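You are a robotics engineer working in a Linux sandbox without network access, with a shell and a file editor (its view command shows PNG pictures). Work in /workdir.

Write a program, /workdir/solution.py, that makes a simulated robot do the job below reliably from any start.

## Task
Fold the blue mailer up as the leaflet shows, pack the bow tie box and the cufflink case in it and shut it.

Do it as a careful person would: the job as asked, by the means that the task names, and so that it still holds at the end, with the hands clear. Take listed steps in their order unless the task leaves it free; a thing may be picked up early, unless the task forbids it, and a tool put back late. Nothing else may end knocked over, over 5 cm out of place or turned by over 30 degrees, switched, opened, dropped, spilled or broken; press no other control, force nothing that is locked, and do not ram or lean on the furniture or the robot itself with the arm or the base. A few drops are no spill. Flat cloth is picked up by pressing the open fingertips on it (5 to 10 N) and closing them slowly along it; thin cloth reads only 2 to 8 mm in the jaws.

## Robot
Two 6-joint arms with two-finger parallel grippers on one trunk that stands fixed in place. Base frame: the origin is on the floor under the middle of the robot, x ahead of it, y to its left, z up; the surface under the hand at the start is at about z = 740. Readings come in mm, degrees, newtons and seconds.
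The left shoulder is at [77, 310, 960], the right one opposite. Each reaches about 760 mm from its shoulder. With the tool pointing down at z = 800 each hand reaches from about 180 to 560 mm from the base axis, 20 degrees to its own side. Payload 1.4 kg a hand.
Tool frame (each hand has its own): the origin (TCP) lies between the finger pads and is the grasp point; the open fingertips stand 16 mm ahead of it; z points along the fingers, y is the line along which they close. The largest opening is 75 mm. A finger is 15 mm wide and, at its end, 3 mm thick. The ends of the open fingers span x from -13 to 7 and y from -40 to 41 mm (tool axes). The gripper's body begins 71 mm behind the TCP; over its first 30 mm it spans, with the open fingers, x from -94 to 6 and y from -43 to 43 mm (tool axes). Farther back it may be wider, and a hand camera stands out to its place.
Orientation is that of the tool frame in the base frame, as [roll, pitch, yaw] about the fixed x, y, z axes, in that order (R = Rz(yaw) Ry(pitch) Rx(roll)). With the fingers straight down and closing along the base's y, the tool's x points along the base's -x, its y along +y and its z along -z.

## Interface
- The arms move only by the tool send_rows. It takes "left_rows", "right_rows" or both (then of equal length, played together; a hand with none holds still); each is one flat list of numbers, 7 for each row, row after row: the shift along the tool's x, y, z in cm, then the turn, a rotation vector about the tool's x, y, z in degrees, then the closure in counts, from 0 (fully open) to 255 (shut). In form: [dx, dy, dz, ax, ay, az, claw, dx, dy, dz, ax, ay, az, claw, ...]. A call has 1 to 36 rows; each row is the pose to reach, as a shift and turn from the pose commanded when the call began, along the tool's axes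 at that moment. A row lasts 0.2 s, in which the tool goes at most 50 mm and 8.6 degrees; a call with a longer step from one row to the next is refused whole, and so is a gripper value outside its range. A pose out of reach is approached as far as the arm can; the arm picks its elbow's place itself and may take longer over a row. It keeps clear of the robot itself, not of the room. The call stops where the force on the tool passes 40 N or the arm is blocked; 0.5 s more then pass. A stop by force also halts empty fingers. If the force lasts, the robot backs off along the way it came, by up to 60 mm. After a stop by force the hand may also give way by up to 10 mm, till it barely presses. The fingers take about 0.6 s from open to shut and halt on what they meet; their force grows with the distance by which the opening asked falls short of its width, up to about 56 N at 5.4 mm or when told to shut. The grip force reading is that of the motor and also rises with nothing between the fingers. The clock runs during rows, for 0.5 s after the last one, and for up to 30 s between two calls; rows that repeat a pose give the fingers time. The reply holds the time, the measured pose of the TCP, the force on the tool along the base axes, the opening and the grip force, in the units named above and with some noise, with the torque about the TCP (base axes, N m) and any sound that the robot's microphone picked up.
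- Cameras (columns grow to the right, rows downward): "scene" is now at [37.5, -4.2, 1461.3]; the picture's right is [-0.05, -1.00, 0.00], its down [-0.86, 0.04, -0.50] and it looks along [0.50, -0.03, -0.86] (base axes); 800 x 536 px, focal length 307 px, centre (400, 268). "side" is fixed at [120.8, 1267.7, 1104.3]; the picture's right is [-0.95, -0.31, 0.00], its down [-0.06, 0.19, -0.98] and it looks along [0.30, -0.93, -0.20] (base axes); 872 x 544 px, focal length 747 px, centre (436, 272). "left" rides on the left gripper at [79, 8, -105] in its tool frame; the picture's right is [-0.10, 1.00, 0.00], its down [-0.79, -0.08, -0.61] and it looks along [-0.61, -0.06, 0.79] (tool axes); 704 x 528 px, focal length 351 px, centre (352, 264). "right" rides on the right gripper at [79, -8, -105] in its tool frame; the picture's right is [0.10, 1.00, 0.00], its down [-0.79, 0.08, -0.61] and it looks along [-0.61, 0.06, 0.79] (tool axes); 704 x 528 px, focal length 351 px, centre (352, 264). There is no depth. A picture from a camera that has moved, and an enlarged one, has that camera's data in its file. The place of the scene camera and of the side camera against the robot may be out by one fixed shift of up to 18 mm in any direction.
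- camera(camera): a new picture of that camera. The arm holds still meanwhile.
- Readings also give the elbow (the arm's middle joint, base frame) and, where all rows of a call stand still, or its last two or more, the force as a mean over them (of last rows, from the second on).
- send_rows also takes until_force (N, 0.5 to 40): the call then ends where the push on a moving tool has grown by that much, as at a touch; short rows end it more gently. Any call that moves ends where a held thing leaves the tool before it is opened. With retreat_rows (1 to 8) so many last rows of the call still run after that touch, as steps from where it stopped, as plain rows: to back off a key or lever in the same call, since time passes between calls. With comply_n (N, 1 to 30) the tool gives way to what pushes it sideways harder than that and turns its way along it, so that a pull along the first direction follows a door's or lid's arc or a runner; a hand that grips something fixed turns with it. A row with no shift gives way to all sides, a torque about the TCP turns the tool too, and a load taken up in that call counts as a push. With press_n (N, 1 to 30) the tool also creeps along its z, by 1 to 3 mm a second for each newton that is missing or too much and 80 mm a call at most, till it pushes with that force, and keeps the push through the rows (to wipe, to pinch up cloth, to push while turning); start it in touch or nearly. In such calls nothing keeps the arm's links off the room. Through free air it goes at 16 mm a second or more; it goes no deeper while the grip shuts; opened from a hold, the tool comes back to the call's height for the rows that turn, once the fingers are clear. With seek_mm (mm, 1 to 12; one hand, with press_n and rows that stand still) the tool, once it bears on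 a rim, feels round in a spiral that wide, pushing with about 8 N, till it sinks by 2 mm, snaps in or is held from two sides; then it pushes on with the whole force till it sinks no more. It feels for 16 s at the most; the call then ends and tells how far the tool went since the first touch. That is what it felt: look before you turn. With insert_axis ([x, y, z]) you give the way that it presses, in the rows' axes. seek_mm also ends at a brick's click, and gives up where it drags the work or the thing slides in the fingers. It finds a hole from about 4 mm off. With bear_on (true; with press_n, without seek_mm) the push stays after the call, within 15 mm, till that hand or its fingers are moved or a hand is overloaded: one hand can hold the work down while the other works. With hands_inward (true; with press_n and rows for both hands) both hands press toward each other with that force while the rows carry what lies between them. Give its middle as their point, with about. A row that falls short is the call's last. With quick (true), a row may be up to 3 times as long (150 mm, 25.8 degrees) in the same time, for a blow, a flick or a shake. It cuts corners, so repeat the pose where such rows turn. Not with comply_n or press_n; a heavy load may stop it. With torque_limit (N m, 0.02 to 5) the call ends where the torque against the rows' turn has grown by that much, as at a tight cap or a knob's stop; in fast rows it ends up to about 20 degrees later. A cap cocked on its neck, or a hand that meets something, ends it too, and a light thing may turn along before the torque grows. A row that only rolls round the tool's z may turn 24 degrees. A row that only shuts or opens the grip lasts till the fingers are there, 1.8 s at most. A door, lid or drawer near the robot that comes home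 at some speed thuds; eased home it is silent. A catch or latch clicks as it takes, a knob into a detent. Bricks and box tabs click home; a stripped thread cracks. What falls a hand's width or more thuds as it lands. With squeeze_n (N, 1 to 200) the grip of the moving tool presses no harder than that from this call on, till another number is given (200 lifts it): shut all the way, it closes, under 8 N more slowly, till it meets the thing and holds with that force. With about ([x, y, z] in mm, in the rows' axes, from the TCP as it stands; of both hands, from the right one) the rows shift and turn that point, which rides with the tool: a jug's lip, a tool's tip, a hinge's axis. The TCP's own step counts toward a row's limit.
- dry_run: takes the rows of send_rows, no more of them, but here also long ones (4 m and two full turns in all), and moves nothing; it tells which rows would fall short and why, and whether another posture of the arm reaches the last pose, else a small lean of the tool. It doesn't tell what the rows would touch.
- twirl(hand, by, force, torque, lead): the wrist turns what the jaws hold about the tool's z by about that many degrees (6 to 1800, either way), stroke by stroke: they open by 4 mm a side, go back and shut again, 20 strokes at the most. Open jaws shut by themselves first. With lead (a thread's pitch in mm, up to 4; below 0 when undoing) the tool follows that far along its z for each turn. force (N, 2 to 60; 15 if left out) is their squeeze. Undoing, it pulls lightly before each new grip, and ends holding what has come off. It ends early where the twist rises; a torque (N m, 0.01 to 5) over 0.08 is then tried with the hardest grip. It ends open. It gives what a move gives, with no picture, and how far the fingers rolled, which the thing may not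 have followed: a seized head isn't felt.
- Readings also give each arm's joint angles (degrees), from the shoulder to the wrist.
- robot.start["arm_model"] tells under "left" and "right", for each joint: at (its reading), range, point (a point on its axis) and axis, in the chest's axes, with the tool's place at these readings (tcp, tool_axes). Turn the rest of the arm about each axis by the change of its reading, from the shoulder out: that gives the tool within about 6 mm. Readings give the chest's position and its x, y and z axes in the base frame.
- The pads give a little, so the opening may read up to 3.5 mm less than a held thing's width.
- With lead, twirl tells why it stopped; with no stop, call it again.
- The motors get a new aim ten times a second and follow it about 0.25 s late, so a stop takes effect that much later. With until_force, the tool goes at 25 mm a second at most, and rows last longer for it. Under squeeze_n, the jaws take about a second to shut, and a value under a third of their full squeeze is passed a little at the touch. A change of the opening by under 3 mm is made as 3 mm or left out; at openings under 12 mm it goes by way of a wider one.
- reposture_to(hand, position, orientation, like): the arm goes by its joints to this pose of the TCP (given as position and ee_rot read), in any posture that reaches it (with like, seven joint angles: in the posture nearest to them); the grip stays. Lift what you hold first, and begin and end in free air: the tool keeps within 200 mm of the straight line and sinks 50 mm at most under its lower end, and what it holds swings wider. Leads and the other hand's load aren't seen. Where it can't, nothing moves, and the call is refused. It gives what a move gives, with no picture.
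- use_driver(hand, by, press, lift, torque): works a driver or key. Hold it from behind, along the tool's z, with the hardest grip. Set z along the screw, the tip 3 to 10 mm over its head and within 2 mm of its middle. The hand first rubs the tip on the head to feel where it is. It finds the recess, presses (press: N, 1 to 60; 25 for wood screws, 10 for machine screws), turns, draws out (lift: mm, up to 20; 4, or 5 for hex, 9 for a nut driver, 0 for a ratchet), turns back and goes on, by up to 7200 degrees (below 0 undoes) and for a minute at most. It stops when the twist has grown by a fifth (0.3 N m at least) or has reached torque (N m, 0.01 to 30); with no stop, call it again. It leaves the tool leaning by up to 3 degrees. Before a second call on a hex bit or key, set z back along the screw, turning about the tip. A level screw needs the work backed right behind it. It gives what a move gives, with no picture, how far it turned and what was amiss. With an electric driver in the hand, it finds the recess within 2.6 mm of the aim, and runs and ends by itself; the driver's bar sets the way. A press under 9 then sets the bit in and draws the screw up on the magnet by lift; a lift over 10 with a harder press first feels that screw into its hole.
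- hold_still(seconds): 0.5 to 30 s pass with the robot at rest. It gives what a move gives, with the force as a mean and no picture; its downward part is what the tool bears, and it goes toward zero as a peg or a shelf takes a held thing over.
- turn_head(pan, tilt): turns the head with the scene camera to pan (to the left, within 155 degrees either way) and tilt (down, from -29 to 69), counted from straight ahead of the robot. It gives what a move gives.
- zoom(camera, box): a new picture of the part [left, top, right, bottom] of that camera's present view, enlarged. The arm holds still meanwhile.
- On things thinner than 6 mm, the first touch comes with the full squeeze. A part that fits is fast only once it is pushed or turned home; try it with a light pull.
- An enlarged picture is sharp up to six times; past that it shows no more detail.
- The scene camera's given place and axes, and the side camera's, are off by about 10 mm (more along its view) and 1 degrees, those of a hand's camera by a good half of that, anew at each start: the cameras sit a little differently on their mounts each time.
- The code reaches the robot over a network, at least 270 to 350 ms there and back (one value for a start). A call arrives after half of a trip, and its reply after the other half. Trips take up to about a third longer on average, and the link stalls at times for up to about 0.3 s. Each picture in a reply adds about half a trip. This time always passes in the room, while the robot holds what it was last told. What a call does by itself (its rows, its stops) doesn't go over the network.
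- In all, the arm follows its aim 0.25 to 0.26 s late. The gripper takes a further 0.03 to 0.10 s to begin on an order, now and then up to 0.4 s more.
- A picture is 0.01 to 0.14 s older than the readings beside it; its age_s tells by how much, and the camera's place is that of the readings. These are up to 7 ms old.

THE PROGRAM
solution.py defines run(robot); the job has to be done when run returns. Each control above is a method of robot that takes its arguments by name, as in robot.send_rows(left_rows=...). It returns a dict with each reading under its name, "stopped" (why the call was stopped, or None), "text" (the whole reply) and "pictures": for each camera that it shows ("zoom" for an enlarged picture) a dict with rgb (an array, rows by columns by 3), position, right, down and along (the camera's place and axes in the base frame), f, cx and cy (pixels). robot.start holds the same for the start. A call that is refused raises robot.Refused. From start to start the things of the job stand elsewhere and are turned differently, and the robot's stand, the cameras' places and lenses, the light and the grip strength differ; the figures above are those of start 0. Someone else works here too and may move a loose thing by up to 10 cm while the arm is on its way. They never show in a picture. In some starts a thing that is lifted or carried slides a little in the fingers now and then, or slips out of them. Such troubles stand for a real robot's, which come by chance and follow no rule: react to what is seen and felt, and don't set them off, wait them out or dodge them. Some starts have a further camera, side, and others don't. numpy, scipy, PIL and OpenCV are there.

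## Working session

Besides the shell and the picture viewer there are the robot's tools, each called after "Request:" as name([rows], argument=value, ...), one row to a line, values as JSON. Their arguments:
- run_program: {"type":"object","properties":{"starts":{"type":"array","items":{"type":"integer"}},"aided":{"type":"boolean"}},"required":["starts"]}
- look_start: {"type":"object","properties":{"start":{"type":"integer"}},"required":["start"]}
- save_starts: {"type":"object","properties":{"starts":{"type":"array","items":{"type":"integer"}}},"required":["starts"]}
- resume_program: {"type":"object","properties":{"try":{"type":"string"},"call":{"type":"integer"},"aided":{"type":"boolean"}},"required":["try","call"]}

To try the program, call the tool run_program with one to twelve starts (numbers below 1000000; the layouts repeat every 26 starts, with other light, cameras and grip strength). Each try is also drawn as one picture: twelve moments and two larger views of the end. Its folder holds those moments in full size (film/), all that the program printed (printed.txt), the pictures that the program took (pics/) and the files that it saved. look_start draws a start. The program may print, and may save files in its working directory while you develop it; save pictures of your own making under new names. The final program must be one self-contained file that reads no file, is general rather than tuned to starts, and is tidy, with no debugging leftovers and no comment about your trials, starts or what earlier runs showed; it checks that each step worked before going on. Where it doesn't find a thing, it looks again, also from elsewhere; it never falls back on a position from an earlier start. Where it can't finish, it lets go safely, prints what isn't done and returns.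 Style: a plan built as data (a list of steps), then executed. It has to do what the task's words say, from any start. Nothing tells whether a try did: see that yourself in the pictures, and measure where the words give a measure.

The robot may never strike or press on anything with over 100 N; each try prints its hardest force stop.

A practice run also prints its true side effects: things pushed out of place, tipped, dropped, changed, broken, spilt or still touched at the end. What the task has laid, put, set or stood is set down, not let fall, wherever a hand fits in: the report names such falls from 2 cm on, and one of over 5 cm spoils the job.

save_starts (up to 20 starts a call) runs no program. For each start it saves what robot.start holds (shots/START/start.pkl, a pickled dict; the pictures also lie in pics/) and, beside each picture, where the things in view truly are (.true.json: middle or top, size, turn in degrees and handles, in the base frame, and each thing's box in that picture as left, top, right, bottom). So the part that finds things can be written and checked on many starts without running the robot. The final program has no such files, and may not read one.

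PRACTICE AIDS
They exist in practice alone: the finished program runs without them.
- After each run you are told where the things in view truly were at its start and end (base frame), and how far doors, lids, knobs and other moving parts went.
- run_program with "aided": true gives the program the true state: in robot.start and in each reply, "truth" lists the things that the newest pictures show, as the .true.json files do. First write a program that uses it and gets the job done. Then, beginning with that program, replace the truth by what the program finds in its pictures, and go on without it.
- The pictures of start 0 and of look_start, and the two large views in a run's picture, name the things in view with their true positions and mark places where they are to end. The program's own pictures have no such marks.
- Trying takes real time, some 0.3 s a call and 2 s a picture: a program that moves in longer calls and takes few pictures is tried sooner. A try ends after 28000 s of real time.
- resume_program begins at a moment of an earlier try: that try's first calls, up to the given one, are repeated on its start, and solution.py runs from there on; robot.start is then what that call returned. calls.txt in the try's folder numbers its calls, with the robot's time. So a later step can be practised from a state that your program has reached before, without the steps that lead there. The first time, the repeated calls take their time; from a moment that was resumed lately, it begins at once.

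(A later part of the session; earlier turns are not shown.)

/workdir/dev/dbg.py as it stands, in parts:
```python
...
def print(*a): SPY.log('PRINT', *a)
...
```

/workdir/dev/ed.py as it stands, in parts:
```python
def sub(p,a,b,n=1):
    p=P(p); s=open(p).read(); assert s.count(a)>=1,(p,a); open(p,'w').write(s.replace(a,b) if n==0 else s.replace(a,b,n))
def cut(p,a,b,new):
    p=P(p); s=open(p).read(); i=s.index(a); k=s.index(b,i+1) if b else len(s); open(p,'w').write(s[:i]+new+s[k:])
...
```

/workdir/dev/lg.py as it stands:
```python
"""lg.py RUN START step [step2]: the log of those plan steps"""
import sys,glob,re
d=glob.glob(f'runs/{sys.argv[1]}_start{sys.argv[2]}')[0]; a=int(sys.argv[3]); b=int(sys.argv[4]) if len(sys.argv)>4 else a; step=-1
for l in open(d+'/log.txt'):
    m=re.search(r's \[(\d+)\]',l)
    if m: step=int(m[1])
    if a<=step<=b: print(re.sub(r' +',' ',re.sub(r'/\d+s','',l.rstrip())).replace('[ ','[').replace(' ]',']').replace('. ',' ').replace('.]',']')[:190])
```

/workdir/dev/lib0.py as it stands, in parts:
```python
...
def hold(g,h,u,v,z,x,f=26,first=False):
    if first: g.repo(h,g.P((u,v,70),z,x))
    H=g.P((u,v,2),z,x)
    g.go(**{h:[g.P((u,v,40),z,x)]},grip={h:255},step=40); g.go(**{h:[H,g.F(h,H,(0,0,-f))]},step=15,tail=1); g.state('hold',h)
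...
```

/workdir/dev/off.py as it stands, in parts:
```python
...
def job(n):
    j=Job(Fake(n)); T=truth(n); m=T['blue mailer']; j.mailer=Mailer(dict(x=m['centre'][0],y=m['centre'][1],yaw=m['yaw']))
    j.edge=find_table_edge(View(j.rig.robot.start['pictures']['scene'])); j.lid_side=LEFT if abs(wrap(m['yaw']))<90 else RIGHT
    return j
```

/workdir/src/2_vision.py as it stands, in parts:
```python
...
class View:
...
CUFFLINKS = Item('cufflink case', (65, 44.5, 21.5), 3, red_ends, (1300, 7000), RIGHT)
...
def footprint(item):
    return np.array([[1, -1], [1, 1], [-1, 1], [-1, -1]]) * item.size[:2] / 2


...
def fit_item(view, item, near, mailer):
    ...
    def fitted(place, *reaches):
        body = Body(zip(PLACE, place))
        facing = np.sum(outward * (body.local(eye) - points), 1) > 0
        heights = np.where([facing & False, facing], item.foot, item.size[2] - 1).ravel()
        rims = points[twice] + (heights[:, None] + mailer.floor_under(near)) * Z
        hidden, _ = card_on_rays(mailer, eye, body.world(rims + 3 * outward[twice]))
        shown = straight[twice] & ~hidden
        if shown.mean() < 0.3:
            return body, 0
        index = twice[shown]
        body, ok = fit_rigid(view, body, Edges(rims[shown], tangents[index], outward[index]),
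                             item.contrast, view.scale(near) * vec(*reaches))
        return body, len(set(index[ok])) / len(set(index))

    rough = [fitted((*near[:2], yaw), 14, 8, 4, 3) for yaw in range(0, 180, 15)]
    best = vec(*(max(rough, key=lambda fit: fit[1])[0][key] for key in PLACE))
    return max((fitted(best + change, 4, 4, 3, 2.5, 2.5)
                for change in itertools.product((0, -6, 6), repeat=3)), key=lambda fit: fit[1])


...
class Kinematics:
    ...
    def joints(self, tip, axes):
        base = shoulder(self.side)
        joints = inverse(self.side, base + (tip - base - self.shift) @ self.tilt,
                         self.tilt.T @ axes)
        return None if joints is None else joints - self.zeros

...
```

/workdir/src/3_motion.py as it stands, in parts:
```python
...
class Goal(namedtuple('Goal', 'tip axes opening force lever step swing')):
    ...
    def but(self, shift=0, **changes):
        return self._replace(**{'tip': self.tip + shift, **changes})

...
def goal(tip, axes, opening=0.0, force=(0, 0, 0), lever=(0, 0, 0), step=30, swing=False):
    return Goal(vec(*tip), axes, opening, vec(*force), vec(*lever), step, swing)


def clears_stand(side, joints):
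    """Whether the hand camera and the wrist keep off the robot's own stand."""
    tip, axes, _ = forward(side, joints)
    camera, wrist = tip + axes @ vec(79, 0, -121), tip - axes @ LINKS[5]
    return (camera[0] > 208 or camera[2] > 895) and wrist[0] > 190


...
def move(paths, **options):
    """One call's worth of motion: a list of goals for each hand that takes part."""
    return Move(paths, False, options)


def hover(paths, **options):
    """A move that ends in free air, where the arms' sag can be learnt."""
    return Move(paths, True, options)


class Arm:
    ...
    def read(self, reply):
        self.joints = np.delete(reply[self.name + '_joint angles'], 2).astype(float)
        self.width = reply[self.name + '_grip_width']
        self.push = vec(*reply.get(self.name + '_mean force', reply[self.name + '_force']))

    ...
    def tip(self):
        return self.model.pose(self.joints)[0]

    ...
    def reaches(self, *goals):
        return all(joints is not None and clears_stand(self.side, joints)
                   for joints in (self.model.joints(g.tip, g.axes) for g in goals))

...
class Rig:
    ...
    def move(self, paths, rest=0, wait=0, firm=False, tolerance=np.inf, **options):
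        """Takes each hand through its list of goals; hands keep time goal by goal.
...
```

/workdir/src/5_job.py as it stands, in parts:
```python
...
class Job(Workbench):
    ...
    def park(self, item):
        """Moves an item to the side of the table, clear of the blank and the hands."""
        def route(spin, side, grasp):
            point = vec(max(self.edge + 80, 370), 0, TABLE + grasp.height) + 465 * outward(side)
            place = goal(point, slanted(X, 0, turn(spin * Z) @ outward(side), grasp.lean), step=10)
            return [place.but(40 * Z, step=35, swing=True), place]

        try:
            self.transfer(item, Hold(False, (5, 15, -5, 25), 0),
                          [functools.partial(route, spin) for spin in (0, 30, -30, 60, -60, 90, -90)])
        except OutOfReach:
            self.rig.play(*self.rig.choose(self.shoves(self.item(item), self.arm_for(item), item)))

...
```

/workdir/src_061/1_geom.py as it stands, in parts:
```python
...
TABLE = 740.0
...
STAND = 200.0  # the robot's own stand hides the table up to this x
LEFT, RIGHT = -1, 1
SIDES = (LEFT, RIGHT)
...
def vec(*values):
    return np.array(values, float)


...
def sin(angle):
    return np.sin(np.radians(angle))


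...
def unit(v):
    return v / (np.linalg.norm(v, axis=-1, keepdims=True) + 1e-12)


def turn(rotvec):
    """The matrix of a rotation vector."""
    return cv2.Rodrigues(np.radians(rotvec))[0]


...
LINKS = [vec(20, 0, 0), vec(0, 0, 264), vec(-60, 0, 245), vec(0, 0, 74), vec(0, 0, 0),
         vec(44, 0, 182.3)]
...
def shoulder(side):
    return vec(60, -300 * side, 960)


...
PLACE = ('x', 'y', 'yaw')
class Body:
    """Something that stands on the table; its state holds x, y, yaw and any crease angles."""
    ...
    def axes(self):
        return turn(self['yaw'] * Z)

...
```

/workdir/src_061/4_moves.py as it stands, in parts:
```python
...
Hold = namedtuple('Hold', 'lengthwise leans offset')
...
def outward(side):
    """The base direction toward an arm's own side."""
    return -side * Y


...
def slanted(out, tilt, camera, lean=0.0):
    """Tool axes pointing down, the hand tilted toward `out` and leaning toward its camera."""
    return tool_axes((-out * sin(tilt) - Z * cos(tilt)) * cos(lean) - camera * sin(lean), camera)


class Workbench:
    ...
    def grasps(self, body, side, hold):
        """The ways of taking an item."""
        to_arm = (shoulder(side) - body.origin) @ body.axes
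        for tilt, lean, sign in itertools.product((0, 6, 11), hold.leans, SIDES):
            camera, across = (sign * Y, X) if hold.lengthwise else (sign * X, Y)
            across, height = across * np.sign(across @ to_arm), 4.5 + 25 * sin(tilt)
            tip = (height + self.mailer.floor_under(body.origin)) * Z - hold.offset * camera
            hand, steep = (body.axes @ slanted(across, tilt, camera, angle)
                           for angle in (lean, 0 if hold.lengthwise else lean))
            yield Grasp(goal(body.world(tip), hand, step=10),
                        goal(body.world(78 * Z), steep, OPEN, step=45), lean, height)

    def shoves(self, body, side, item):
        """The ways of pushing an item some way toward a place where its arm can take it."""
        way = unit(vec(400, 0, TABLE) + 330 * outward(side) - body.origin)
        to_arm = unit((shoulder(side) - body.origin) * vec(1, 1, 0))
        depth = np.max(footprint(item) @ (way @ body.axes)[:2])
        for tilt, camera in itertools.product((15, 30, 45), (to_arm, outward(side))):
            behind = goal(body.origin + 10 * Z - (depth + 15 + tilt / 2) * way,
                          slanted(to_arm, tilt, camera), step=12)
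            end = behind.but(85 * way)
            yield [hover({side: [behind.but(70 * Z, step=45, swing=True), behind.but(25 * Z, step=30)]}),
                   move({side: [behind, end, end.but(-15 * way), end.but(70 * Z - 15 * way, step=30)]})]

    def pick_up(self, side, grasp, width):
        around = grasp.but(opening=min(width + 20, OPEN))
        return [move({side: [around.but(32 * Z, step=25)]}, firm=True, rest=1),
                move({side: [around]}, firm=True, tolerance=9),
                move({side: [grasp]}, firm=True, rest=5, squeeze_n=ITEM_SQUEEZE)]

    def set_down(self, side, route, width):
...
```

```bash
cd /workdir && cat dev/off.py dev/ri.py dev/vv.py dev/ed.py; sed -n 120,222p src/1_geom.py
```

```text
"""offline helpers: a Job with ideal arms"""
import sys,glob,pickle,json,time
G={}; exec(''.join(open(f).read() for f in sorted(glob.glob('src/*.py'))),G); globals().update(G)
np.set_printoptions(precision=1, suppress=True, linewidth=200)
class Fake:
    class Refused(Exception): pass
    def __init__(s,n): s.start=pickle.load(open(f'shots/{n}/start.pkl','rb'))
def truth(n): return {t['name']:t for t in json.load(open(f'shots/{n}/pics/000_scene.true.json'))['things']}
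def job(n):
    j=Job(Fake(n)); T=truth(n); m=T['blue mailer']; j.mailer=Mailer(dict(x=m['centre'][0],y=m['centre'][1],yaw=m['yaw']))
    j.edge=find_table_edge(View(j.rig.robot.start['pictures']['scene'])); j.lid_side=LEFT if abs(wrap(m['yaw']))<90 else RIGHT
    return j
"""ri.py RUNS...: re-fit all saved item views; list those with a low share or a large error against the old frame offset"""
import sys,glob,re
from multiprocessing import Pool
argv=sys.argv; sys.argv=['x']; exec(open('dev/vv.py').read())
def one(f):
    d,v=load(f)
    if d['kind']!='item' or d['item'] not in d['truth']: return
    it=[i for i in ITEMS if i.name==d['item']][0]; T=d['truth'][it.name]; t=time.process_time(); b,share=_fit_item(v,it,d['near'],Mailer(d['mailer']))
    M=d['truth'].get(''); off=vec(d['mailer']['x']-M['centre'][0],d['mailer']['y']-M['centre'][1]) if M else vec(0,0)
    if b is None: return 0,99,f
    e=vec(b['x']-T['centre'][0],b['y']-T['centre'][1])-off; a=wrap(b['yaw']-T['yaw'],180)
    return share,max(np.linalg.norm(e)/2,abs(a)),'%s:%s %s %.1fs %.2f %s %.1f %s'%(f.split('/')[1],f[-7:-4],it.name[:3],time.process_time()-t,share,e,a,'' if M else 'raw')
fs=sum((sorted(glob.glob(f'runs/{a}*/view_*.pkl')) for a in argv[1:]),[])
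with Pool(2) as p: R=[r for r in p.map(one,fs) if r]
for share,bad,t in R:
    if share<.85 or bad>5 and 'raw' not in t: sys.stdout.write(t+'\n')
sys.stdout.write('%d views, share percentiles %s\n'%(len(R),100*np.percentile([r[0] for r in R],[0,5,25,50])))
"""vv.py RUN n [n ...]: re-read saved mailer views with the current code and draw them"""
import sys,glob,pickle,time
G={}; exec(''.join(open(f).read() for f in sorted(glob.glob('src/*.py')))+open('dev/dbg.py').read(),G); globals().update(G)
def load(f):
    d=pickle.load(open(f,'rb')); return d,View(dict(rgb=cv2.imdecode(d['png'],1),f=d['f'],cx=d['cx'],cy=d['cy']),Camera(*d['cam']),d.get('horizon',np.inf))
def bright(v): return np.ascontiguousarray(((v.rgb[:,:,::-1]/255.)**0.7*255).astype(np.uint8))
def draw(v,m):
    im=bright(v); used,found,n,ok=match_rim(v,m,2); px=v.project(mailer_rim(m,v.camera.place).points[used])
    for p,o in zip(px,ok): cv2.circle(im,tuple(int(round(c)) for c in p),1,(0,255,0) if o else (0,0,255),-1)
    return im
def montage(ims,w=700):
    ims=[cv2.resize(i,(w,w*2//3),interpolation=cv2.INTER_AREA) for i in ims]; c=1 if len(ims)==1 else 2 if len(ims)<5 else 3; ims+=[0*ims[0]]*(-len(ims)%c)
    cv2.imwrite('view/s.png',np.vstack([np.hstack(ims[i:i+c]) for i in range(0,len(ims),c)]))
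if sys.argv[0].endswith('vv.py'):
    ims=[]
    for a in sys.argv[1:]:
        run,n=a.split(':')
        d,v=load(glob.glob(f'runs/{run}'+('' if 'start' in run else '*')+f'/view_{int(n):03d}.pkl')[0])
        if d['kind']=='mailer':
            t=time.time(); m,share=_read(v,[Mailer(g) for g in d['guesses']],d['groups']); A=true_angles(d['truth'])
            sys.stdout.write('%s %.1fs %.2f %s %s\n'%(a,time.time()-t,share,vec(*(m[k] for k in PLACE)),' '.join('%s=%.0f/%.0f'%(short(k),m[k],x) for k,x in A.items() if abs(x)>2 or abs(m[k])>2)))
            ims.append(draw(v,m))
        else:
            it=[i for i in ITEMS if i.name==d['item']][0]; b,share=_fit_item(v,it,d['near'],Mailer(d['mailer'])); im=bright(v)
            if b:
                cv2.polylines(im,[np.round(v.project(b.world(np.pad(footprint(it),((0,0),(0,1)),constant_values=it.size[2]+Mailer(d['mailer']).floor_under(b.origin))))).astype(np.int32)],True,(0,255,0),1)
                sys.stdout.write('%s %.2f %s\n'%(a,share,vec(*(b[k] for k in PLACE))))
            ims.append(im)
    montage(ims,800 if len(ims)<5 else 560)
def sub(p,a,b,n=1):
    p=P(p); s=open(p).read(); assert s.count(a)>=1,(p,a); open(p,'w').write(s.replace(a,b) if n==0 else s.replace(a,b,n))
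def cut(p,a,b,new):
    p=P(p); s=open(p).read(); i=s.index(a); k=s.index(b,i+1) if b else len(s); open(p,'w').write(s[:i]+new+s[k:])
def P(p):
    import glob
    return glob.glob(f'src/{p}_*.py')[0] if isinstance(p,int) else p
    upper, fore = LINKS[1][2], np.linalg.norm(LINKS[2])
    bend = (out ** 2 + up ** 2 - upper ** 2 - fore ** 2) / (2 * upper * fore)
    if abs(bend) > 0.985:
        return None
    lift = np.degrees(np.arctan2(out, up)
                      - np.arctan2(fore * np.sqrt(1 - bend ** 2), upper + fore * bend))
    elbow = np.degrees(np.arccos(bend) + np.arctan2(-LINKS[2][0], LINKS[2][2]))
    joints = vec(side * swing, lift, elbow, pitch - lift - elbow, 90 + side * lean, side * roll)
    return joints if np.all((joints > JOINT_MIN) & (joints < JOINT_MAX)) else None


# ---------------------------------------------------------------- the mailer

Panel = namedtuple('Panel', 'parent hinge outward outline')


def blank_panels():
    """The panels of the flat blank, parents first. Paired ones are named (name, side)."""
    def across(*half):
        return list(half) + [(-u, v) for u, v in reversed(half)]

    def along(*half):
        return list(half) + [(u, -v) for u, v in reversed(half)]

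    def panel(parent, hinge, outward, outline):
        outline = np.array(outline, float)
        if cv2.contourArea(outline.astype(np.float32), oriented=True) < 0:
            outline = outline[::-1]
        return Panel(parent, hinge * outward + CARD / 2 * Z, outward, outline)

    panels = {
        'floor': panel(None, 0, Y, across((98.2, -59), (98.2, 59))),
        'front': panel('floor', 59, -Y, across((95, -126), (95, -59))),
        'back': panel('floor', 59, Y, across((95, 59), (95, 126))),
        'lid': panel('back', 126, Y, across((87, 126), (87, 240.6))),
        'tuck': panel('lid', 240.6, Y, across((82, 240.6), (82, 281), (76, 296), (62, 301.5))),
    }
    ear = [(95, 61.5), (144, 61.5), (149, 67), (149, 108), (124.5, 122), (95, 124)]
    wing = [(87, 129), (104, 133.5), (117, 142), (127, 153), (144, 178), (144, 213.5), (87, 234)]
    for s in SIDES:
        for name, parent, hinge, outline in (
                ('front ear', 'front', 95, [(u, -v) for u, v in ear]),
                ('back ear', 'back', 95, ear),
                ('wing', 'lid', 87, wing),
                ('outer', 'floor', 98.2, along((98.2, 60.5), (165.3, 60.5))),
                ('top', ('outer', s), 165.3, along((165.3, 56), (172, 56))),
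                ('inner', ('top', s), 172, along((172, 56), (236, 53)))):
            panels[name, s] = panel(parent, hinge, s * X, [(s * u, v) for u, v in outline])
    return panels


PANELS = blank_panels()
SWING = {name: (-3, 104) for name in PANELS} | {'lid': (-5, 94), 'tuck': (-3, 125)} \
    | {(wall + ' ear', side): (-35, 104) for wall in ('front', 'back') for side in SIDES}
PLACE = ('x', 'y', 'yaw')


class Body:
    """Something that stands on the table; its state holds x, y, yaw and any crease angles."""

    def __init__(self, state):
        self.state = dict(state)

    def __getitem__(self, key):
        return self.state.get(key, 0.0)

    def but(self, changes):
        return type(self)({**self.state, **dict(changes)})

    @property
    def origin(self):
        return vec(self['x'], self['y'], TABLE)

    @property
    def axes(self):
        return turn(self['yaw'] * Z)

    def world(self, point):
        return self.origin + np.asarray(point, float) @ self.axes.T

    def local(self, point):
        return (point - self.origin) @ self.axes


class Mailer(Body):
    def frames(self):
        """For each panel, the turn and shift that take the flat blank to its place."""
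        frames = {'floor': (self.axes, self.origin)}
        for name, panel in PANELS.items():
            if panel.parent:
                axes, origin = frames[panel.parent]
                fold = turn(self[name] * vec(panel.outward[1], -panel.outward[0], 0))
                frames[name] = axes @ fold, origin + axes @ (panel.hinge - fold @ panel.hinge)
        return frames

    def corners(self):
        """Each panel's corners in the base frame."""
        return [origin + PANELS[name].outline @ axes[:, :2].T + CARD / 2 * axes[:, 2]
                for name, (axes, origin) in self.frames().items()]

    def floor_under(self, point):
        """The height of what a thing at this point rests on."""
        return CARD if np.all(np.abs(self.local(point)[:2]) < (95, 59)) else 0.0
```

```bash
cd /workdir && python3 dev/vv.py 062_start25:261 062_start25:330; ls view | head
```

```text
062_start25:261 1.00 [464.9  10.   92.5]
062_start25:330 1.00 [475.9   8.5  90.6]
a.png
b.png
leaf.png
m0.png
m1.png
m2.png
s.png
```

View /workdir/view/s.png

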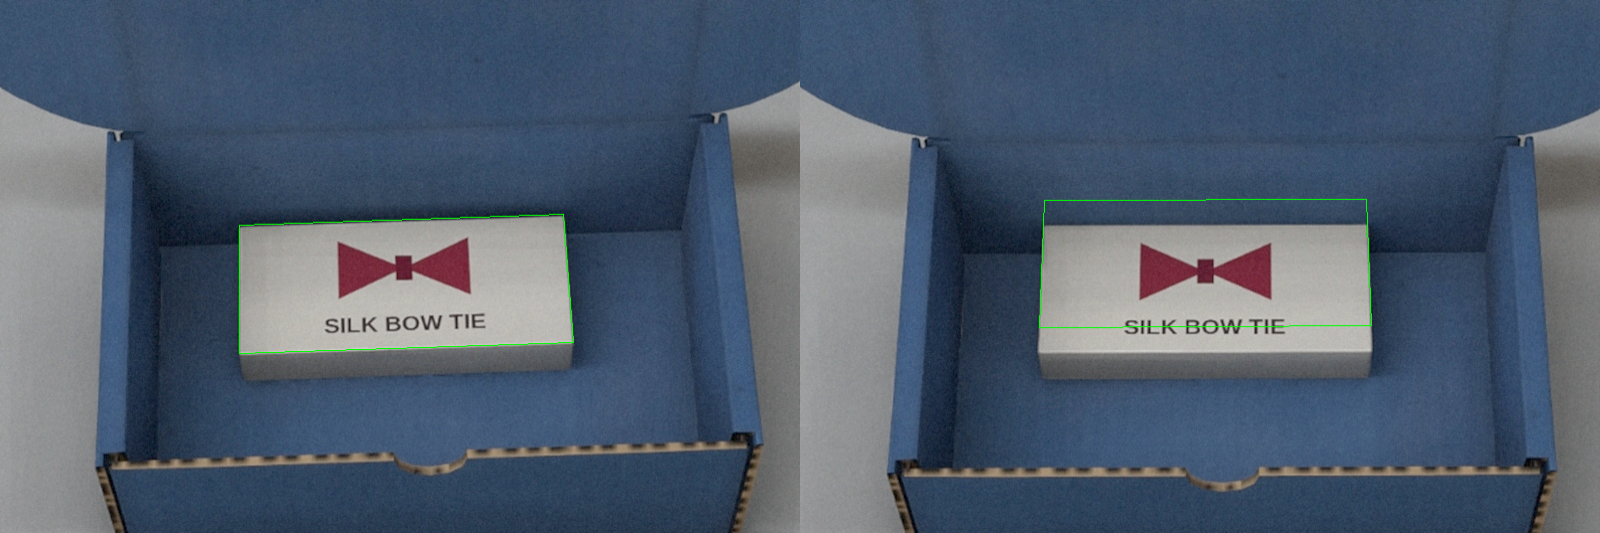

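```bash
cd /workdir && cat > /tmp/e.py <<'EOF'
exec(open('dev/ed.py').read())
sub(2,'''        if shown.mean() < 0.3:
            return body, 0
''','''        if shown.mean() < 0.3:
            return 0, body, 0
''')
sub(2,'''        return body, len(set(index[ok])) / len(set(index))

    rough = [fitted((*near[:2], yaw), 14, 8, 4, 3) for yaw in range(0, 180, 15)]
    best = vec(*(max(rough, key=lambda fit: fit[1])[0][key] for key in PLACE))
    return max((fitted(best + change, 4, 4, 3, 2.5, 2.5)
                for change in itertools.product((0, -6, 6), repeat=3)), key=lambda fit: fit[1])
''','''        borne_out, due = len(set(index[ok])), len(set(index))
        return borne_out - due / 2, body, borne_out / due

    def best(fits):
        return max(fits, key=lambda fit: fit[0])[1:]

    rough, _ = best(fitted((*near[:2], yaw), 14, 8, 4, 3) for yaw in range(0, 180, 15))
    return best(fitted(vec(*(rough[key] for key in PLACE)) + change, 4, 4, 3, 2.5, 2.5)
                for change in itertools.product((0, -6, 6), repeat=3))
''')
EOF
python3 /tmp/e.py; OMP_NUM_THREADS=1 python3 dev/ri.py 061 062
cat > /tmp/t.py <<'EOF'
exec(open('dev/off.py').read())
j=job(14); b=Body(dict(x=222.5,y=-292.3,yaw=41)); print(j.edge)
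arm=j.arms[RIGHT]
for g in j.grasps(b,RIGHT,Hold(False,(5,15,-5,25),0)):
    out=[]
    for p in (g.goal,g.goal.but(40*Z),g.lookout,g.lookout.but(45*Z)):
        q=arm.model.joints(p.tip,p.axes)
        out.append('IK' if q is None else 'ok' if clears_stand(RIGHT,q) else 'st')
    print(g.lean,g.goal.axes[:,0],out, g.goal.tip-g.goal.axes@LINKS[5])
EOF
python3 /tmp/t.py
```

```text
061_start12:240 bow 0.3s 1.00 [ 3.4 12. ] -1.2 
061_start19:250 cuf 0.2s 0.83 [-0.1  5.2] -0.3 
062_start17:269 bow 0.3s 1.00 [-2.7 13.5] -1.4 
062_start17:287 cuf 0.2s 1.00 [-10.5  -1.3] -0.5 
062_start2:067 cuf 0.2s 1.00 [-12.8   6.4] -1.1 
062_start2:238 bow 0.3s 1.00 [10.6  0.8] -1.0 
062_start2:240 bow 0.3s 0.89 [11.6 10.5] -1.2 
062_start2:256 cuf 0.2s 1.00 [-11.5   5.3] -1.2 
062_start5:055 cuf 0.2s 0.83 [-5.5  0.1] -0.3 
062_start5:244 bow 0.3s 1.00 [ 1.  10.7] -0.3 
062_start9:232 bow 0.2s 1.00 [-7.8 11.5] 0.4 
156 views, share percentiles [ 83.3  88.2 100.  100. ]
150.0
5 [-0.8 -0.7 -0.1] ['st', 'ok', 'ok', 'ok'] [ 243.6 -274.   929.9]
5 [ 0.8  0.7 -0.1] ['IK', 'IK', 'IK', 'IK'] [ 201.4 -310.6  929.9]
15 [-0.7 -0.6 -0.3] ['st', 'st', 'ok', 'ok'] [ 219.  -295.4  932. ]
15 [ 0.7  0.6 -0.3] ['IK', 'IK', 'IK', 'IK'] [ 226.  -289.2  932. ]
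-5 [-0.8 -0.7  0.1] ['st', 'ok', 'ok', 'ok'] [ 267.6 -253.1  922.3]
-5 [0.8 0.7 0.1] ['IK', 'IK', 'IK', 'IK'] [ 177.4 -331.5  922.3]
25 [-0.7 -0.6 -0.4] ['st', 'st', 'st', 'ok'] [ 194.5 -316.7  928.3]
25 [ 0.7  0.6 -0.4] ['IK', 'IK', 'IK', 'IK'] [ 250.5 -267.9  928.3]
5 [-0.7 -0.7 -0.1] ['st', 'ok', 'ok', 'ok'] [ 230.9 -259.3  931.5]
5 [ 0.8  0.6 -0.1] ['IK', 'IK', 'IK', 'IK'] [ 188.7 -296.   931.5]
15 [-0.7 -0.7 -0.3] ['st', 'st', 'ok', 'ok'] [ 206.1 -280.6  933.6]
15 [ 0.7  0.6 -0.3] ['IK', 'IK', 'IK', 'IK'] [ 213.2 -274.4  933.6]
-5 [-0.8 -0.6  0.1] ['st', 'ok', 'ok', 'ok'] [ 255.4 -239.1  923.9]
-5 [0.7 0.7 0.1] ['IK', 'IK', 'IK', 'IK'] [ 165.2 -317.5  923.9]
25 [-0.7 -0.6 -0.4] ['IK', 'st', 'st', 'st'] [ 181.8 -302.2  929.9]
25 [ 0.7  0.6 -0.4] ['IK', 'IK', 'IK', 'IK'] [ 237.9 -253.4  929.9]
5 [-0.7 -0.7 -0.1] ['st', 'ok', 'ok', 'ok'] [ 220.4 -247.3  931.3]
5 [ 0.8  0.6 -0.1] ['IK', 'IK', 'IK', 'IK'] [ 178.2 -283.9  931.3]
15 [-0.7 -0.7 -0.3] ['st', 'st', 'ok', 'ok'] [ 195.5 -268.4  933.3]
15 [ 0.8  0.6 -0.3] ['IK', 'IK', 'IK', 'IK'] [ 202.6 -262.2  933.3]
-5 [-0.8 -0.6  0.1] ['st', 'ok', 'ok', 'ok'] [ 245.3 -227.5  923.8]
-5 [0.7 0.7 0.1] ['IK', 'IK', 'IK', 'IK'] [ 155.2 -305.9  923.8]
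25 [-0.6 -0.7 -0.4] ['IK', 'st', 'st', 'st'] [ 171.4 -290.2  929.7]
25 [ 0.7  0.5 -0.4] ['IK', 'IK', 'IK', 'IK'] [ 227.5 -241.4  929.7]
```

```bash
cd /workdir && ls shots/14/pics shots/0/pics; python3 - <<'EOF'
import cv2,numpy as np,glob
a=cv2.imread('shots/14/pics/000_scene.png'); f=glob.glob('shots/*/pics/000_side.png')[0]; b=cv2.imread(f); print(f)
b=cv2.resize(b,(int(872*536/544),536))
cv2.imwrite('view/s.png',((np.hstack([a,b])/255.)**.7*255).astype(np.uint8))
EOF
```

```text
shots/0/pics:
000_left.json
000_left.png
000_left.true.json
000_right.json
000_right.png
000_right.true.json
000_scene.json
000_scene.png
000_scene.true.json
000_side.json
000_side.png
000_side.true.json

shots/14/pics:
000_left.json
000_left.png
000_left.true.json
000_right.json
000_right.png
000_right.true.json
000_scene.json
000_scene.png
000_scene.true.json
000_side.json
000_side.png
000_side.true.json
shots/3/pics/000_side.png
```

View /workdir/view/s.png

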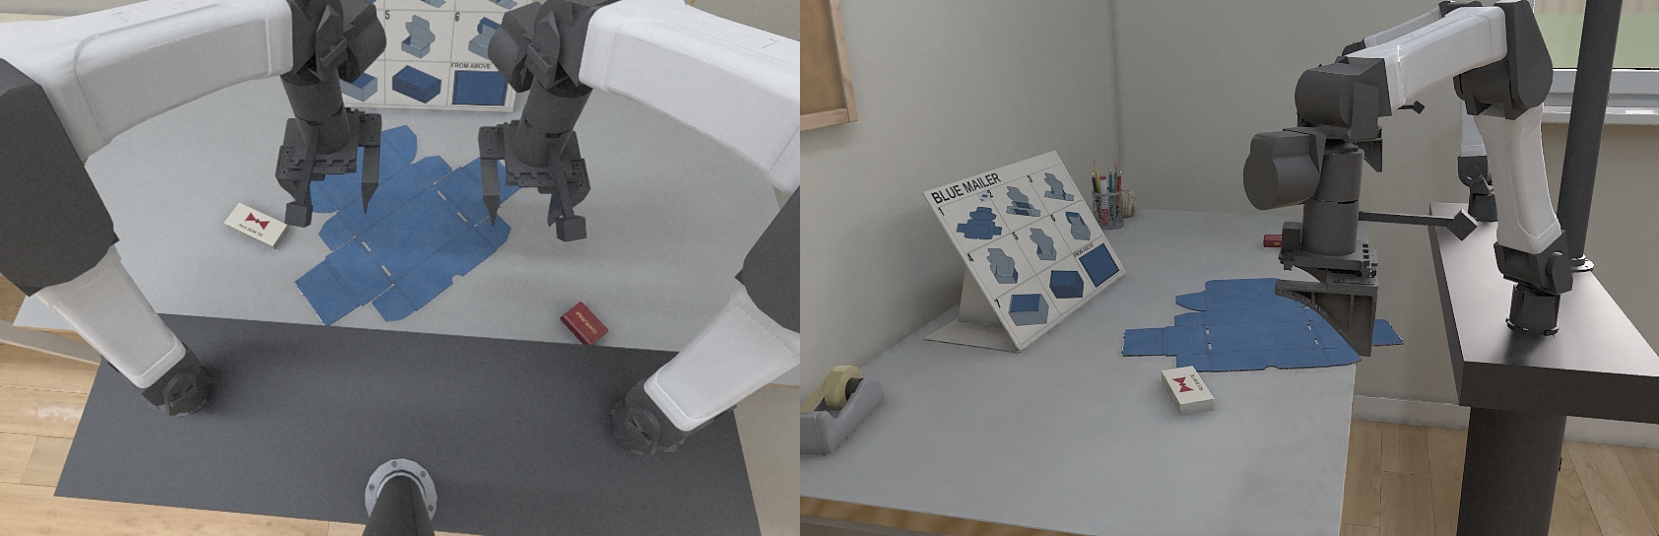

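```bash
cd /workdir && cat > /tmp/e.py <<'EOF'
exec(open('dev/ed.py').read())
sub(4,'''        for tilt, lean, sign in itertools.product((0, 6, 11), hold.leans, SIDES):''','''        for tilt, lean, sign in itertools.product((0, 6, -6, 11, -11), hold.leans, SIDES):''')
sub(4,'''4.5 + 25 * sin(tilt)''','''4.5 + 25 * abs(sin(tilt))''')
sub(5,'''Hold(False, (5, 15, -5, 25), 0)''','''Hold(False, (5, 15, -5, 25, -15, -25), 0)''')
cut(4,'''    def shoves(self''','''    def pick_up''','''    def shoves(self, body, side, item):
        """The ways of pushing an item some way toward a place where its arm can take it."""
        wanted = unit(vec(400, 0, TABLE) + 330 * outward(side) - body.origin)
        to_arm = unit((shoulder(side) - body.origin) * vec(1, 1, 0))
        for veer, tilt, camera in itertools.product((0, 35, -35, 70, -70), (15, 30, 45, -15, -30),
                                                    (to_arm, outward(side), -outward(side))):
            way = turn(veer * Z) @ wanted
            depth = np.max(footprint(item) @ (way @ body.axes)[:2])
            overhang = max(tilt * (to_arm @ way), tilt / 2, 0)
            behind = goal(body.origin + 10 * Z - (depth + 15 + overhang) * way,
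                          slanted(to_arm, tilt, camera), step=12)
            end, off = behind.but(85 * way), behind.but(70 * way)
            if behind.tip[0] > STAND - 15:
                yield [hover({side: [behind.but(70 * Z, step=45, swing=True),
                                     behind.but(25 * Z, step=30)]}),
                       move({side: [behind, end, off, off.but(70 * Z, step=30)]})]

''')
EOF
python3 /tmp/e.py
cat > /tmp/t.py <<'EOF'
exec(open('dev/off.py').read())
j=job(14); arm=j.arms[RIGHT]; H=Hold(False,(5,15,-5,25,-15,-25),0)
def how(x,y,yaw,item):
    b=Body(dict(x=x,y=y,yaw=yaw))
    if any(arm.reaches(g.goal,g.goal.but(40*Z),g.lookout,g.lookout.but(45*Z)) for g in j.grasps(b,RIGHT,H)): return 0
    return 1 if any(map(j.rig.can_play,j.shoves(b,RIGHT,item))) else 2
for x in (195,210,225,240,270,300,400,550,600,650,700):
    print(x,' '.join(''.join('.sX'[how(x,y,yaw,CUFFLINKS)] for yaw in range(0,180,20)) for y in (0,-130,-220,-300,-400,-500,-580)))
EOF
python3 /tmp/t.py
```

```text
195 .Xss..... sss...... sss.....s ssX....XX ss.....ss s......ss X.....XXX
210 sss...... ss....... ss......s ss......s ss......s s.......s s.......s
225 ..s...... s........ s........ s........ s........ s........ s......s.
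240 ......... ......... ......... ......... ......... ......... .........
270 ......... ......... ......... ......... ......... ......... .........
300 ......... ......... ......... ......... ......... ......... .........
400 ......... ......... ......... ......... ......... ......... .........
550 ......s.. ......... ......... ......... ......... ......... ...s.....
600 sssssssss .....s... ......... ......... ......... ...ss.... sssssssss
650 sssssssss sssssssss ss.sss.ss s...ss... sssssssss sssssssss sssssssss
700 sssssssss sssssssss sssssssss sssssssss sssssssss sssssssss sssssssss
```

```bash
cd /workdir && python3 dev/lg.py 062 17 15 16 | cut -c1-170; grep -h "stopped in" runs/06[0-2]*/log.txt | grep -v "left the tool" | cut -c1-200; grep -l "force on the tool" runs/06[0-2]*/log.txt
```

```text
204 [15] roll the right side wall in
208  l[-49.7 -64.6 31.4] F[-1 -0 18] w2.2 F=88 B=90 M[424 6 743] y-89 t1
212  l[-54.2 -60.9 37.1] F[2 3 -2] w2.2 F=88 B=90 M[423 6 749] y-90 t4
213  r[221.7 -8.6 5.7] F[3 3 -0] w0.0 F=88 B=90 M[423 11 749] y-89 t4
214  l[-55.7 -66 31.2] F[-8 -2 19] w2.2 ri=3 F=88 rt=3 ro=6 B=90 M[423 12 742] y-89 t0
215  r[90.3 -10.4 71.2] F[5 -3 2] w70.3 rt=79 ri=12 ro=90 F=88 M[423 12 742] y-89 t0
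217  r[89.6 -9.2 16.4] F[-2 -0 3] w43.9 ro=90 ri=61 rt=99 F=88 B=90 M[423 12 742] y-89 t0
218  r[88.9 -9.1 20.3] F[-6 4 1] w15.2 ri=100 ro=89 rt=73 F=89 B=90 M[423 10 742] y-89 t0
219  r[91.2 -9.4 19.4] F[-3 2 0] w10.0 ro=90 ri=110 rt=69 F=88 B=90 M[423 10 742] y-89 t0
220  r[91.8 -10.7 7.5] F[-2 -0 13] w10.1 ro=90 ri=110 rt=69 F=88 B=90 M[423 10 741] y-89 t0
221  r[135.3 -9.5 111.9] F[-1 0 -1] w30.2 F=88 rt=69 ro=90 ri=110 M[423 10 742] y-89 t0
222  l[-68.3 -60.5 113.9] F[-0 0 -3] w40.2 rt=69 ro=90 ri=110 F=88 M[422 10 741] y-89 t0
224 see 0.91 [414.7 0.3 -90] err [-7.3 -9.7 -1] t0 B=88/? ro=90/90 rt!82/69 ri!98/110
224 [16] click the right tabs home
228  r[91.5 -30.3 80] F[-1 -1 -3] w0.0 rt=69 ri=109 ro=90 M[422 10 741] y-89 t0
229  r[92.7 18.7 79.6] F[-1 1 -2] w0.0 rt=69 ri=109 ro=90 M[423 10 741] y-89 t0
230  r[91.9 -28.3 129.5] F[-4 5 0] w0.0 rt=69 ri=109 ro=90 M[423 10 741] y-89 t0
232 see 0.91 [416.8 0.6 -89.9] err [-6.2 -9.4 -0.9] t0 B=88/? ro=90/90 rt!82/69 ri!98/109
236  l[-49.9 -67.2 32.2] F[-1 1 19] w2.2 ri=109 rt=69 M[420 9 743] y-89 t1
240  r[93.9 -8.3 27.1] F[-2 2 0] w15.3 ri=99 ro=89 rt=73 M[420 9 742] y-89 t0
241 !! stopped in row 2 (right hand): the held thing left the tool; the commanded pose is now the measured one
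243  r[97 -8.5 27] F[-2 1 -0] w9.4 ri=103 ro=90 rt=77 M[420 9 742] y-89 t0
244 !! heard: click, click
244 !! stopped in row 5 (right hand): the held thing left the tool; the commanded pose is now the measured one
246  r[97.2 -10.6 16.3] F[-1 -1 21] w8.6 ro=90 ri=100 rt=80 M[420 9 741] y-89 t0
247 !! stopped in row 2 (right hand): the force on the tool passed its limit at 40 N (the readings are from after the stop); the commanded pose is now the measured one
247 PRINT click the right tabs home: a move was stopped in row 2 (right hand): the force on the tool passed its limit at 40 N (the readings are from after the stop); the 
248  l[-73.5 -69.3 146.9] F[1 -0 -3] w22.2 ro=90 ri=99 rt=80 M[419 10 741] y-88 t0
249  r[100.9 -33.5 121.9] F[1 -0 -4] w49.7 rt=80 ri=99 ro=90 M[419 11 741] y-88 t0
250  l[-478.2 -154.8 182.3] F[0 1 -1] w22.2 rt=80 ri=99 ro=90 M[419 11 741] y-88 t0
252  r[484.1 -155.5 180.2] F[-1 1 -2] w49.7 rt=80 ro=90 ri=99 M[419 11 741] y-88 t0
255 see 0.89 [412.9 1.8 -89.3] err [-6.1 -9.2 -1.3] t0 B=89/? ro=89/90
88/152s    !! stopped in row 12 (right hand): the force on the tool passed its limit at 40 N (the readings are from after the stop); the commanded pose is now the measured one
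88/152s PRINT bend up the front wall: a move was stopped: stopped in row 12 (right hand): the force on the tool passed its limit at 40 N (the readings are from after the stop); the commanded pose is n
334/842s    !! stopped in row 2 (left hand): the arm was blocked (arm near the other arm); the commanded pose is now the measured one
334/842s PRINT fold the tuck flap: a move was stopped in row 2 (left hand): the arm was blocked (arm near the other arm); the commanded pose is now the measured one
355/905s    !! stopped in row 2 (left hand): the arm was blocked (arm near the other arm); the commanded pose is now the measured one
355/905s PRINT fold the tuck flap: a move was stopped in row 2 (left hand): the arm was blocked (arm near the other arm); the commanded pose is now the measured one
376/969s    !! stopped in row 2 (left hand): the arm was blocked (arm near the other arm); the commanded pose is now the measured one
376/969s PRINT fold the tuck flap: a move was stopped in row 2 (left hand): the arm was blocked (arm near the other arm); the commanded pose is now the measured one
409/1093s    !! stopped in row 2 (left hand): the arm was blocked (arm near the other arm); the commanded pose is now the measured one
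409/1093s PRINT fold the tuck flap: a move was stopped in row 2 (left hand): the arm was blocked (arm near the other arm); the commanded pose is now the measured one
431/1153s    !! stopped in row 2 (left hand): the arm was blocked (arm near the other arm); the commanded pose is now the measured one
431/1153s PRINT fold the tuck flap: a move was stopped in row 2 (left hand): the arm was blocked (arm near the other arm); the commanded pose is now the measured one
335/827s    !! stopped in row 1 (left hand): the arm was blocked (arm near the other arm); the commanded pose is now the measured one
335/827s PRINT fold the tuck flap: a move was stopped in row 1 (left hand): the arm was blocked (arm near the other arm); the commanded pose is now the measured one
358/889s    !! stopped in row 1 (left hand): the arm was blocked (arm near the other arm); the commanded pose is now the measured one
358/889s PRINT fold the tuck flap: a move was stopped in row 1 (left hand): the arm was blocked (arm near the other arm); the commanded pose is now the measured one
346/875s    !! stopped in row 1 (left hand): the arm was blocked (arm near the other arm); the commanded pose is now the measured one
346/875s PRINT fold the tuck flap: a move was stopped in row 1 (left hand): the arm was blocked (arm near the other arm); the commanded pose is now the measured one
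367/932s    !! stopped in row 1 (left hand): the arm was blocked (arm near the other arm); the commanded pose is now the measured one
367/932s PRINT fold the tuck flap: a move was stopped in row 1 (left hand): the arm was blocked (arm near the other arm); the commanded pose is now the measured one
385/981s    !! stopped in row 27 (right hand): the force on the tool passed its limit at 40 N (the readings are from after the stop); the commanded pose is now the measured one
385/981s PRINT fold the tuck flap: a move was stopped in row 27 (right hand): the force on the tool passed its limit at 40 N (the readings are from after the stop); the commanded pose is now the measu
247/586s    !! stopped in row 2 (right hand): the force on the tool passed its limit at 40 N (the readings are from after the stop); the commanded pose is now the measured one
247/586s PRINT click the right tabs home: a move was stopped in row 2 (right hand): the force on the tool passed its limit at 40 N (the readings are from after the stop); the commanded pose is now the
runs/060_start10/log.txt
runs/061_start19/log.txt
runs/062_start17/log.txt
```

```bash
cd /workdir && for s in 2 5 3 9; do python3 dev/lg.py 062 $s 6 | cut -c1-150; done
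```

```text
83 [6] bend up the front wall
87  r[-41.9 -95 0.9] F[0 -5 27] w74.8 M[416 -86 742] y-2 t0
88  r[-42.2 -80.5 19.3] F[-0 -4 18] w53.6 F=9 M[416 -84 742] y-2 t0
89  r[-40.1 -88 57.1] F[4 3 -1] w75.0 F=9 M[414 -82 742] y-2 t0
91 see 0.99 [403.5 -86.2 -3.3] err [-10.5 -4.2 -1.3] t0 F=4/9
95  r[-42.7 -95.3 0.9] F[-1 -4 27] w74.8 F=9 M[414 -82 742] y-2 t0
96  r[-42.7 -83.3 23.3] F[-0 -7 20] w62.4 F=51 M[414 -82 741] y-2 t0
97  r[-40.7 -86.4 57.9] F[1 1 0] w75.0 F=21 M[414 -80 742] y-2 t0
99 see 0.99 [402.8 -84.1 -3.6] err [-11.2 -4.1 -1.6] t0 F=22/21
83 [6] bend up the front wall
87  l[42.6 -95.7 -0.6] F[1 -3 26] w74.3 M[405 97 742] y-175 t0
88  l[42.5 -79.9 18.1] F[-0 -3 17] w52.5 F=12 M[405 96 742] y-175 t0
89  l[39.3 -87.8 58.4] F[-6 4 -1] w74.6 F=11 M[404 94 742] y-175 t0
91 see 0.99 [401.3 91.4 -175.7] err [-2.7 -2.6 -0.7] t0 F=6/11
95  l[43.4 -96.4 -0.8] F[2 -4 26] w74.5 F=11 M[404 94 742] y-175 t0
96  l[43.5 -82.8 21.8] F[0 -6 20] w61.7 F=53 M[404 93 741] y-175 t0
97  l[40.3 -87.9 57.2] F[-5 4 -2] w74.6 F=22 M[404 92 742] y-175 t0
99 see 1.00 [400.9 90 -175.6] err [-3.1 -2 -0.6] t0 F=23/22
77 [6] bend up the front wall
81  l[42.3 -95 1.1] F[1 -4 25] w74.8 M[414 111 742] y-179 t0
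82  l[42.5 -82.2 23.3] F[1 -7 20] w62.9 F=42 M[414 110 741] y-179 t0
83  l[38.3 -88 59.3] F[-5 2 -1] w74.8 F=16 M[413 108 742] y-178 t0
85 see 0.99 [410.9 102.6 -179.2] err [-2.1 -5.4 -1.2] t0 F=16/16
79 [6] bend up the front wall
83  r[-42.1 -94.8 3.5] F[-1 -3 27] w74.6 M[374 -95 741] y-6 t0
84  r[-43.4 -82.6 27] F[-3 -7 22] w62.8 F=41 M[373 -94 741] y-6 t0
85  r[-39.8 -86.6 59] F[4 5 -0] w74.8 F=16 M[373 -94 742] y-6 t0
87 see 0.99 [386 -92.8 -5.6] err [13 1.2 0.4] t0 F=12/16
```

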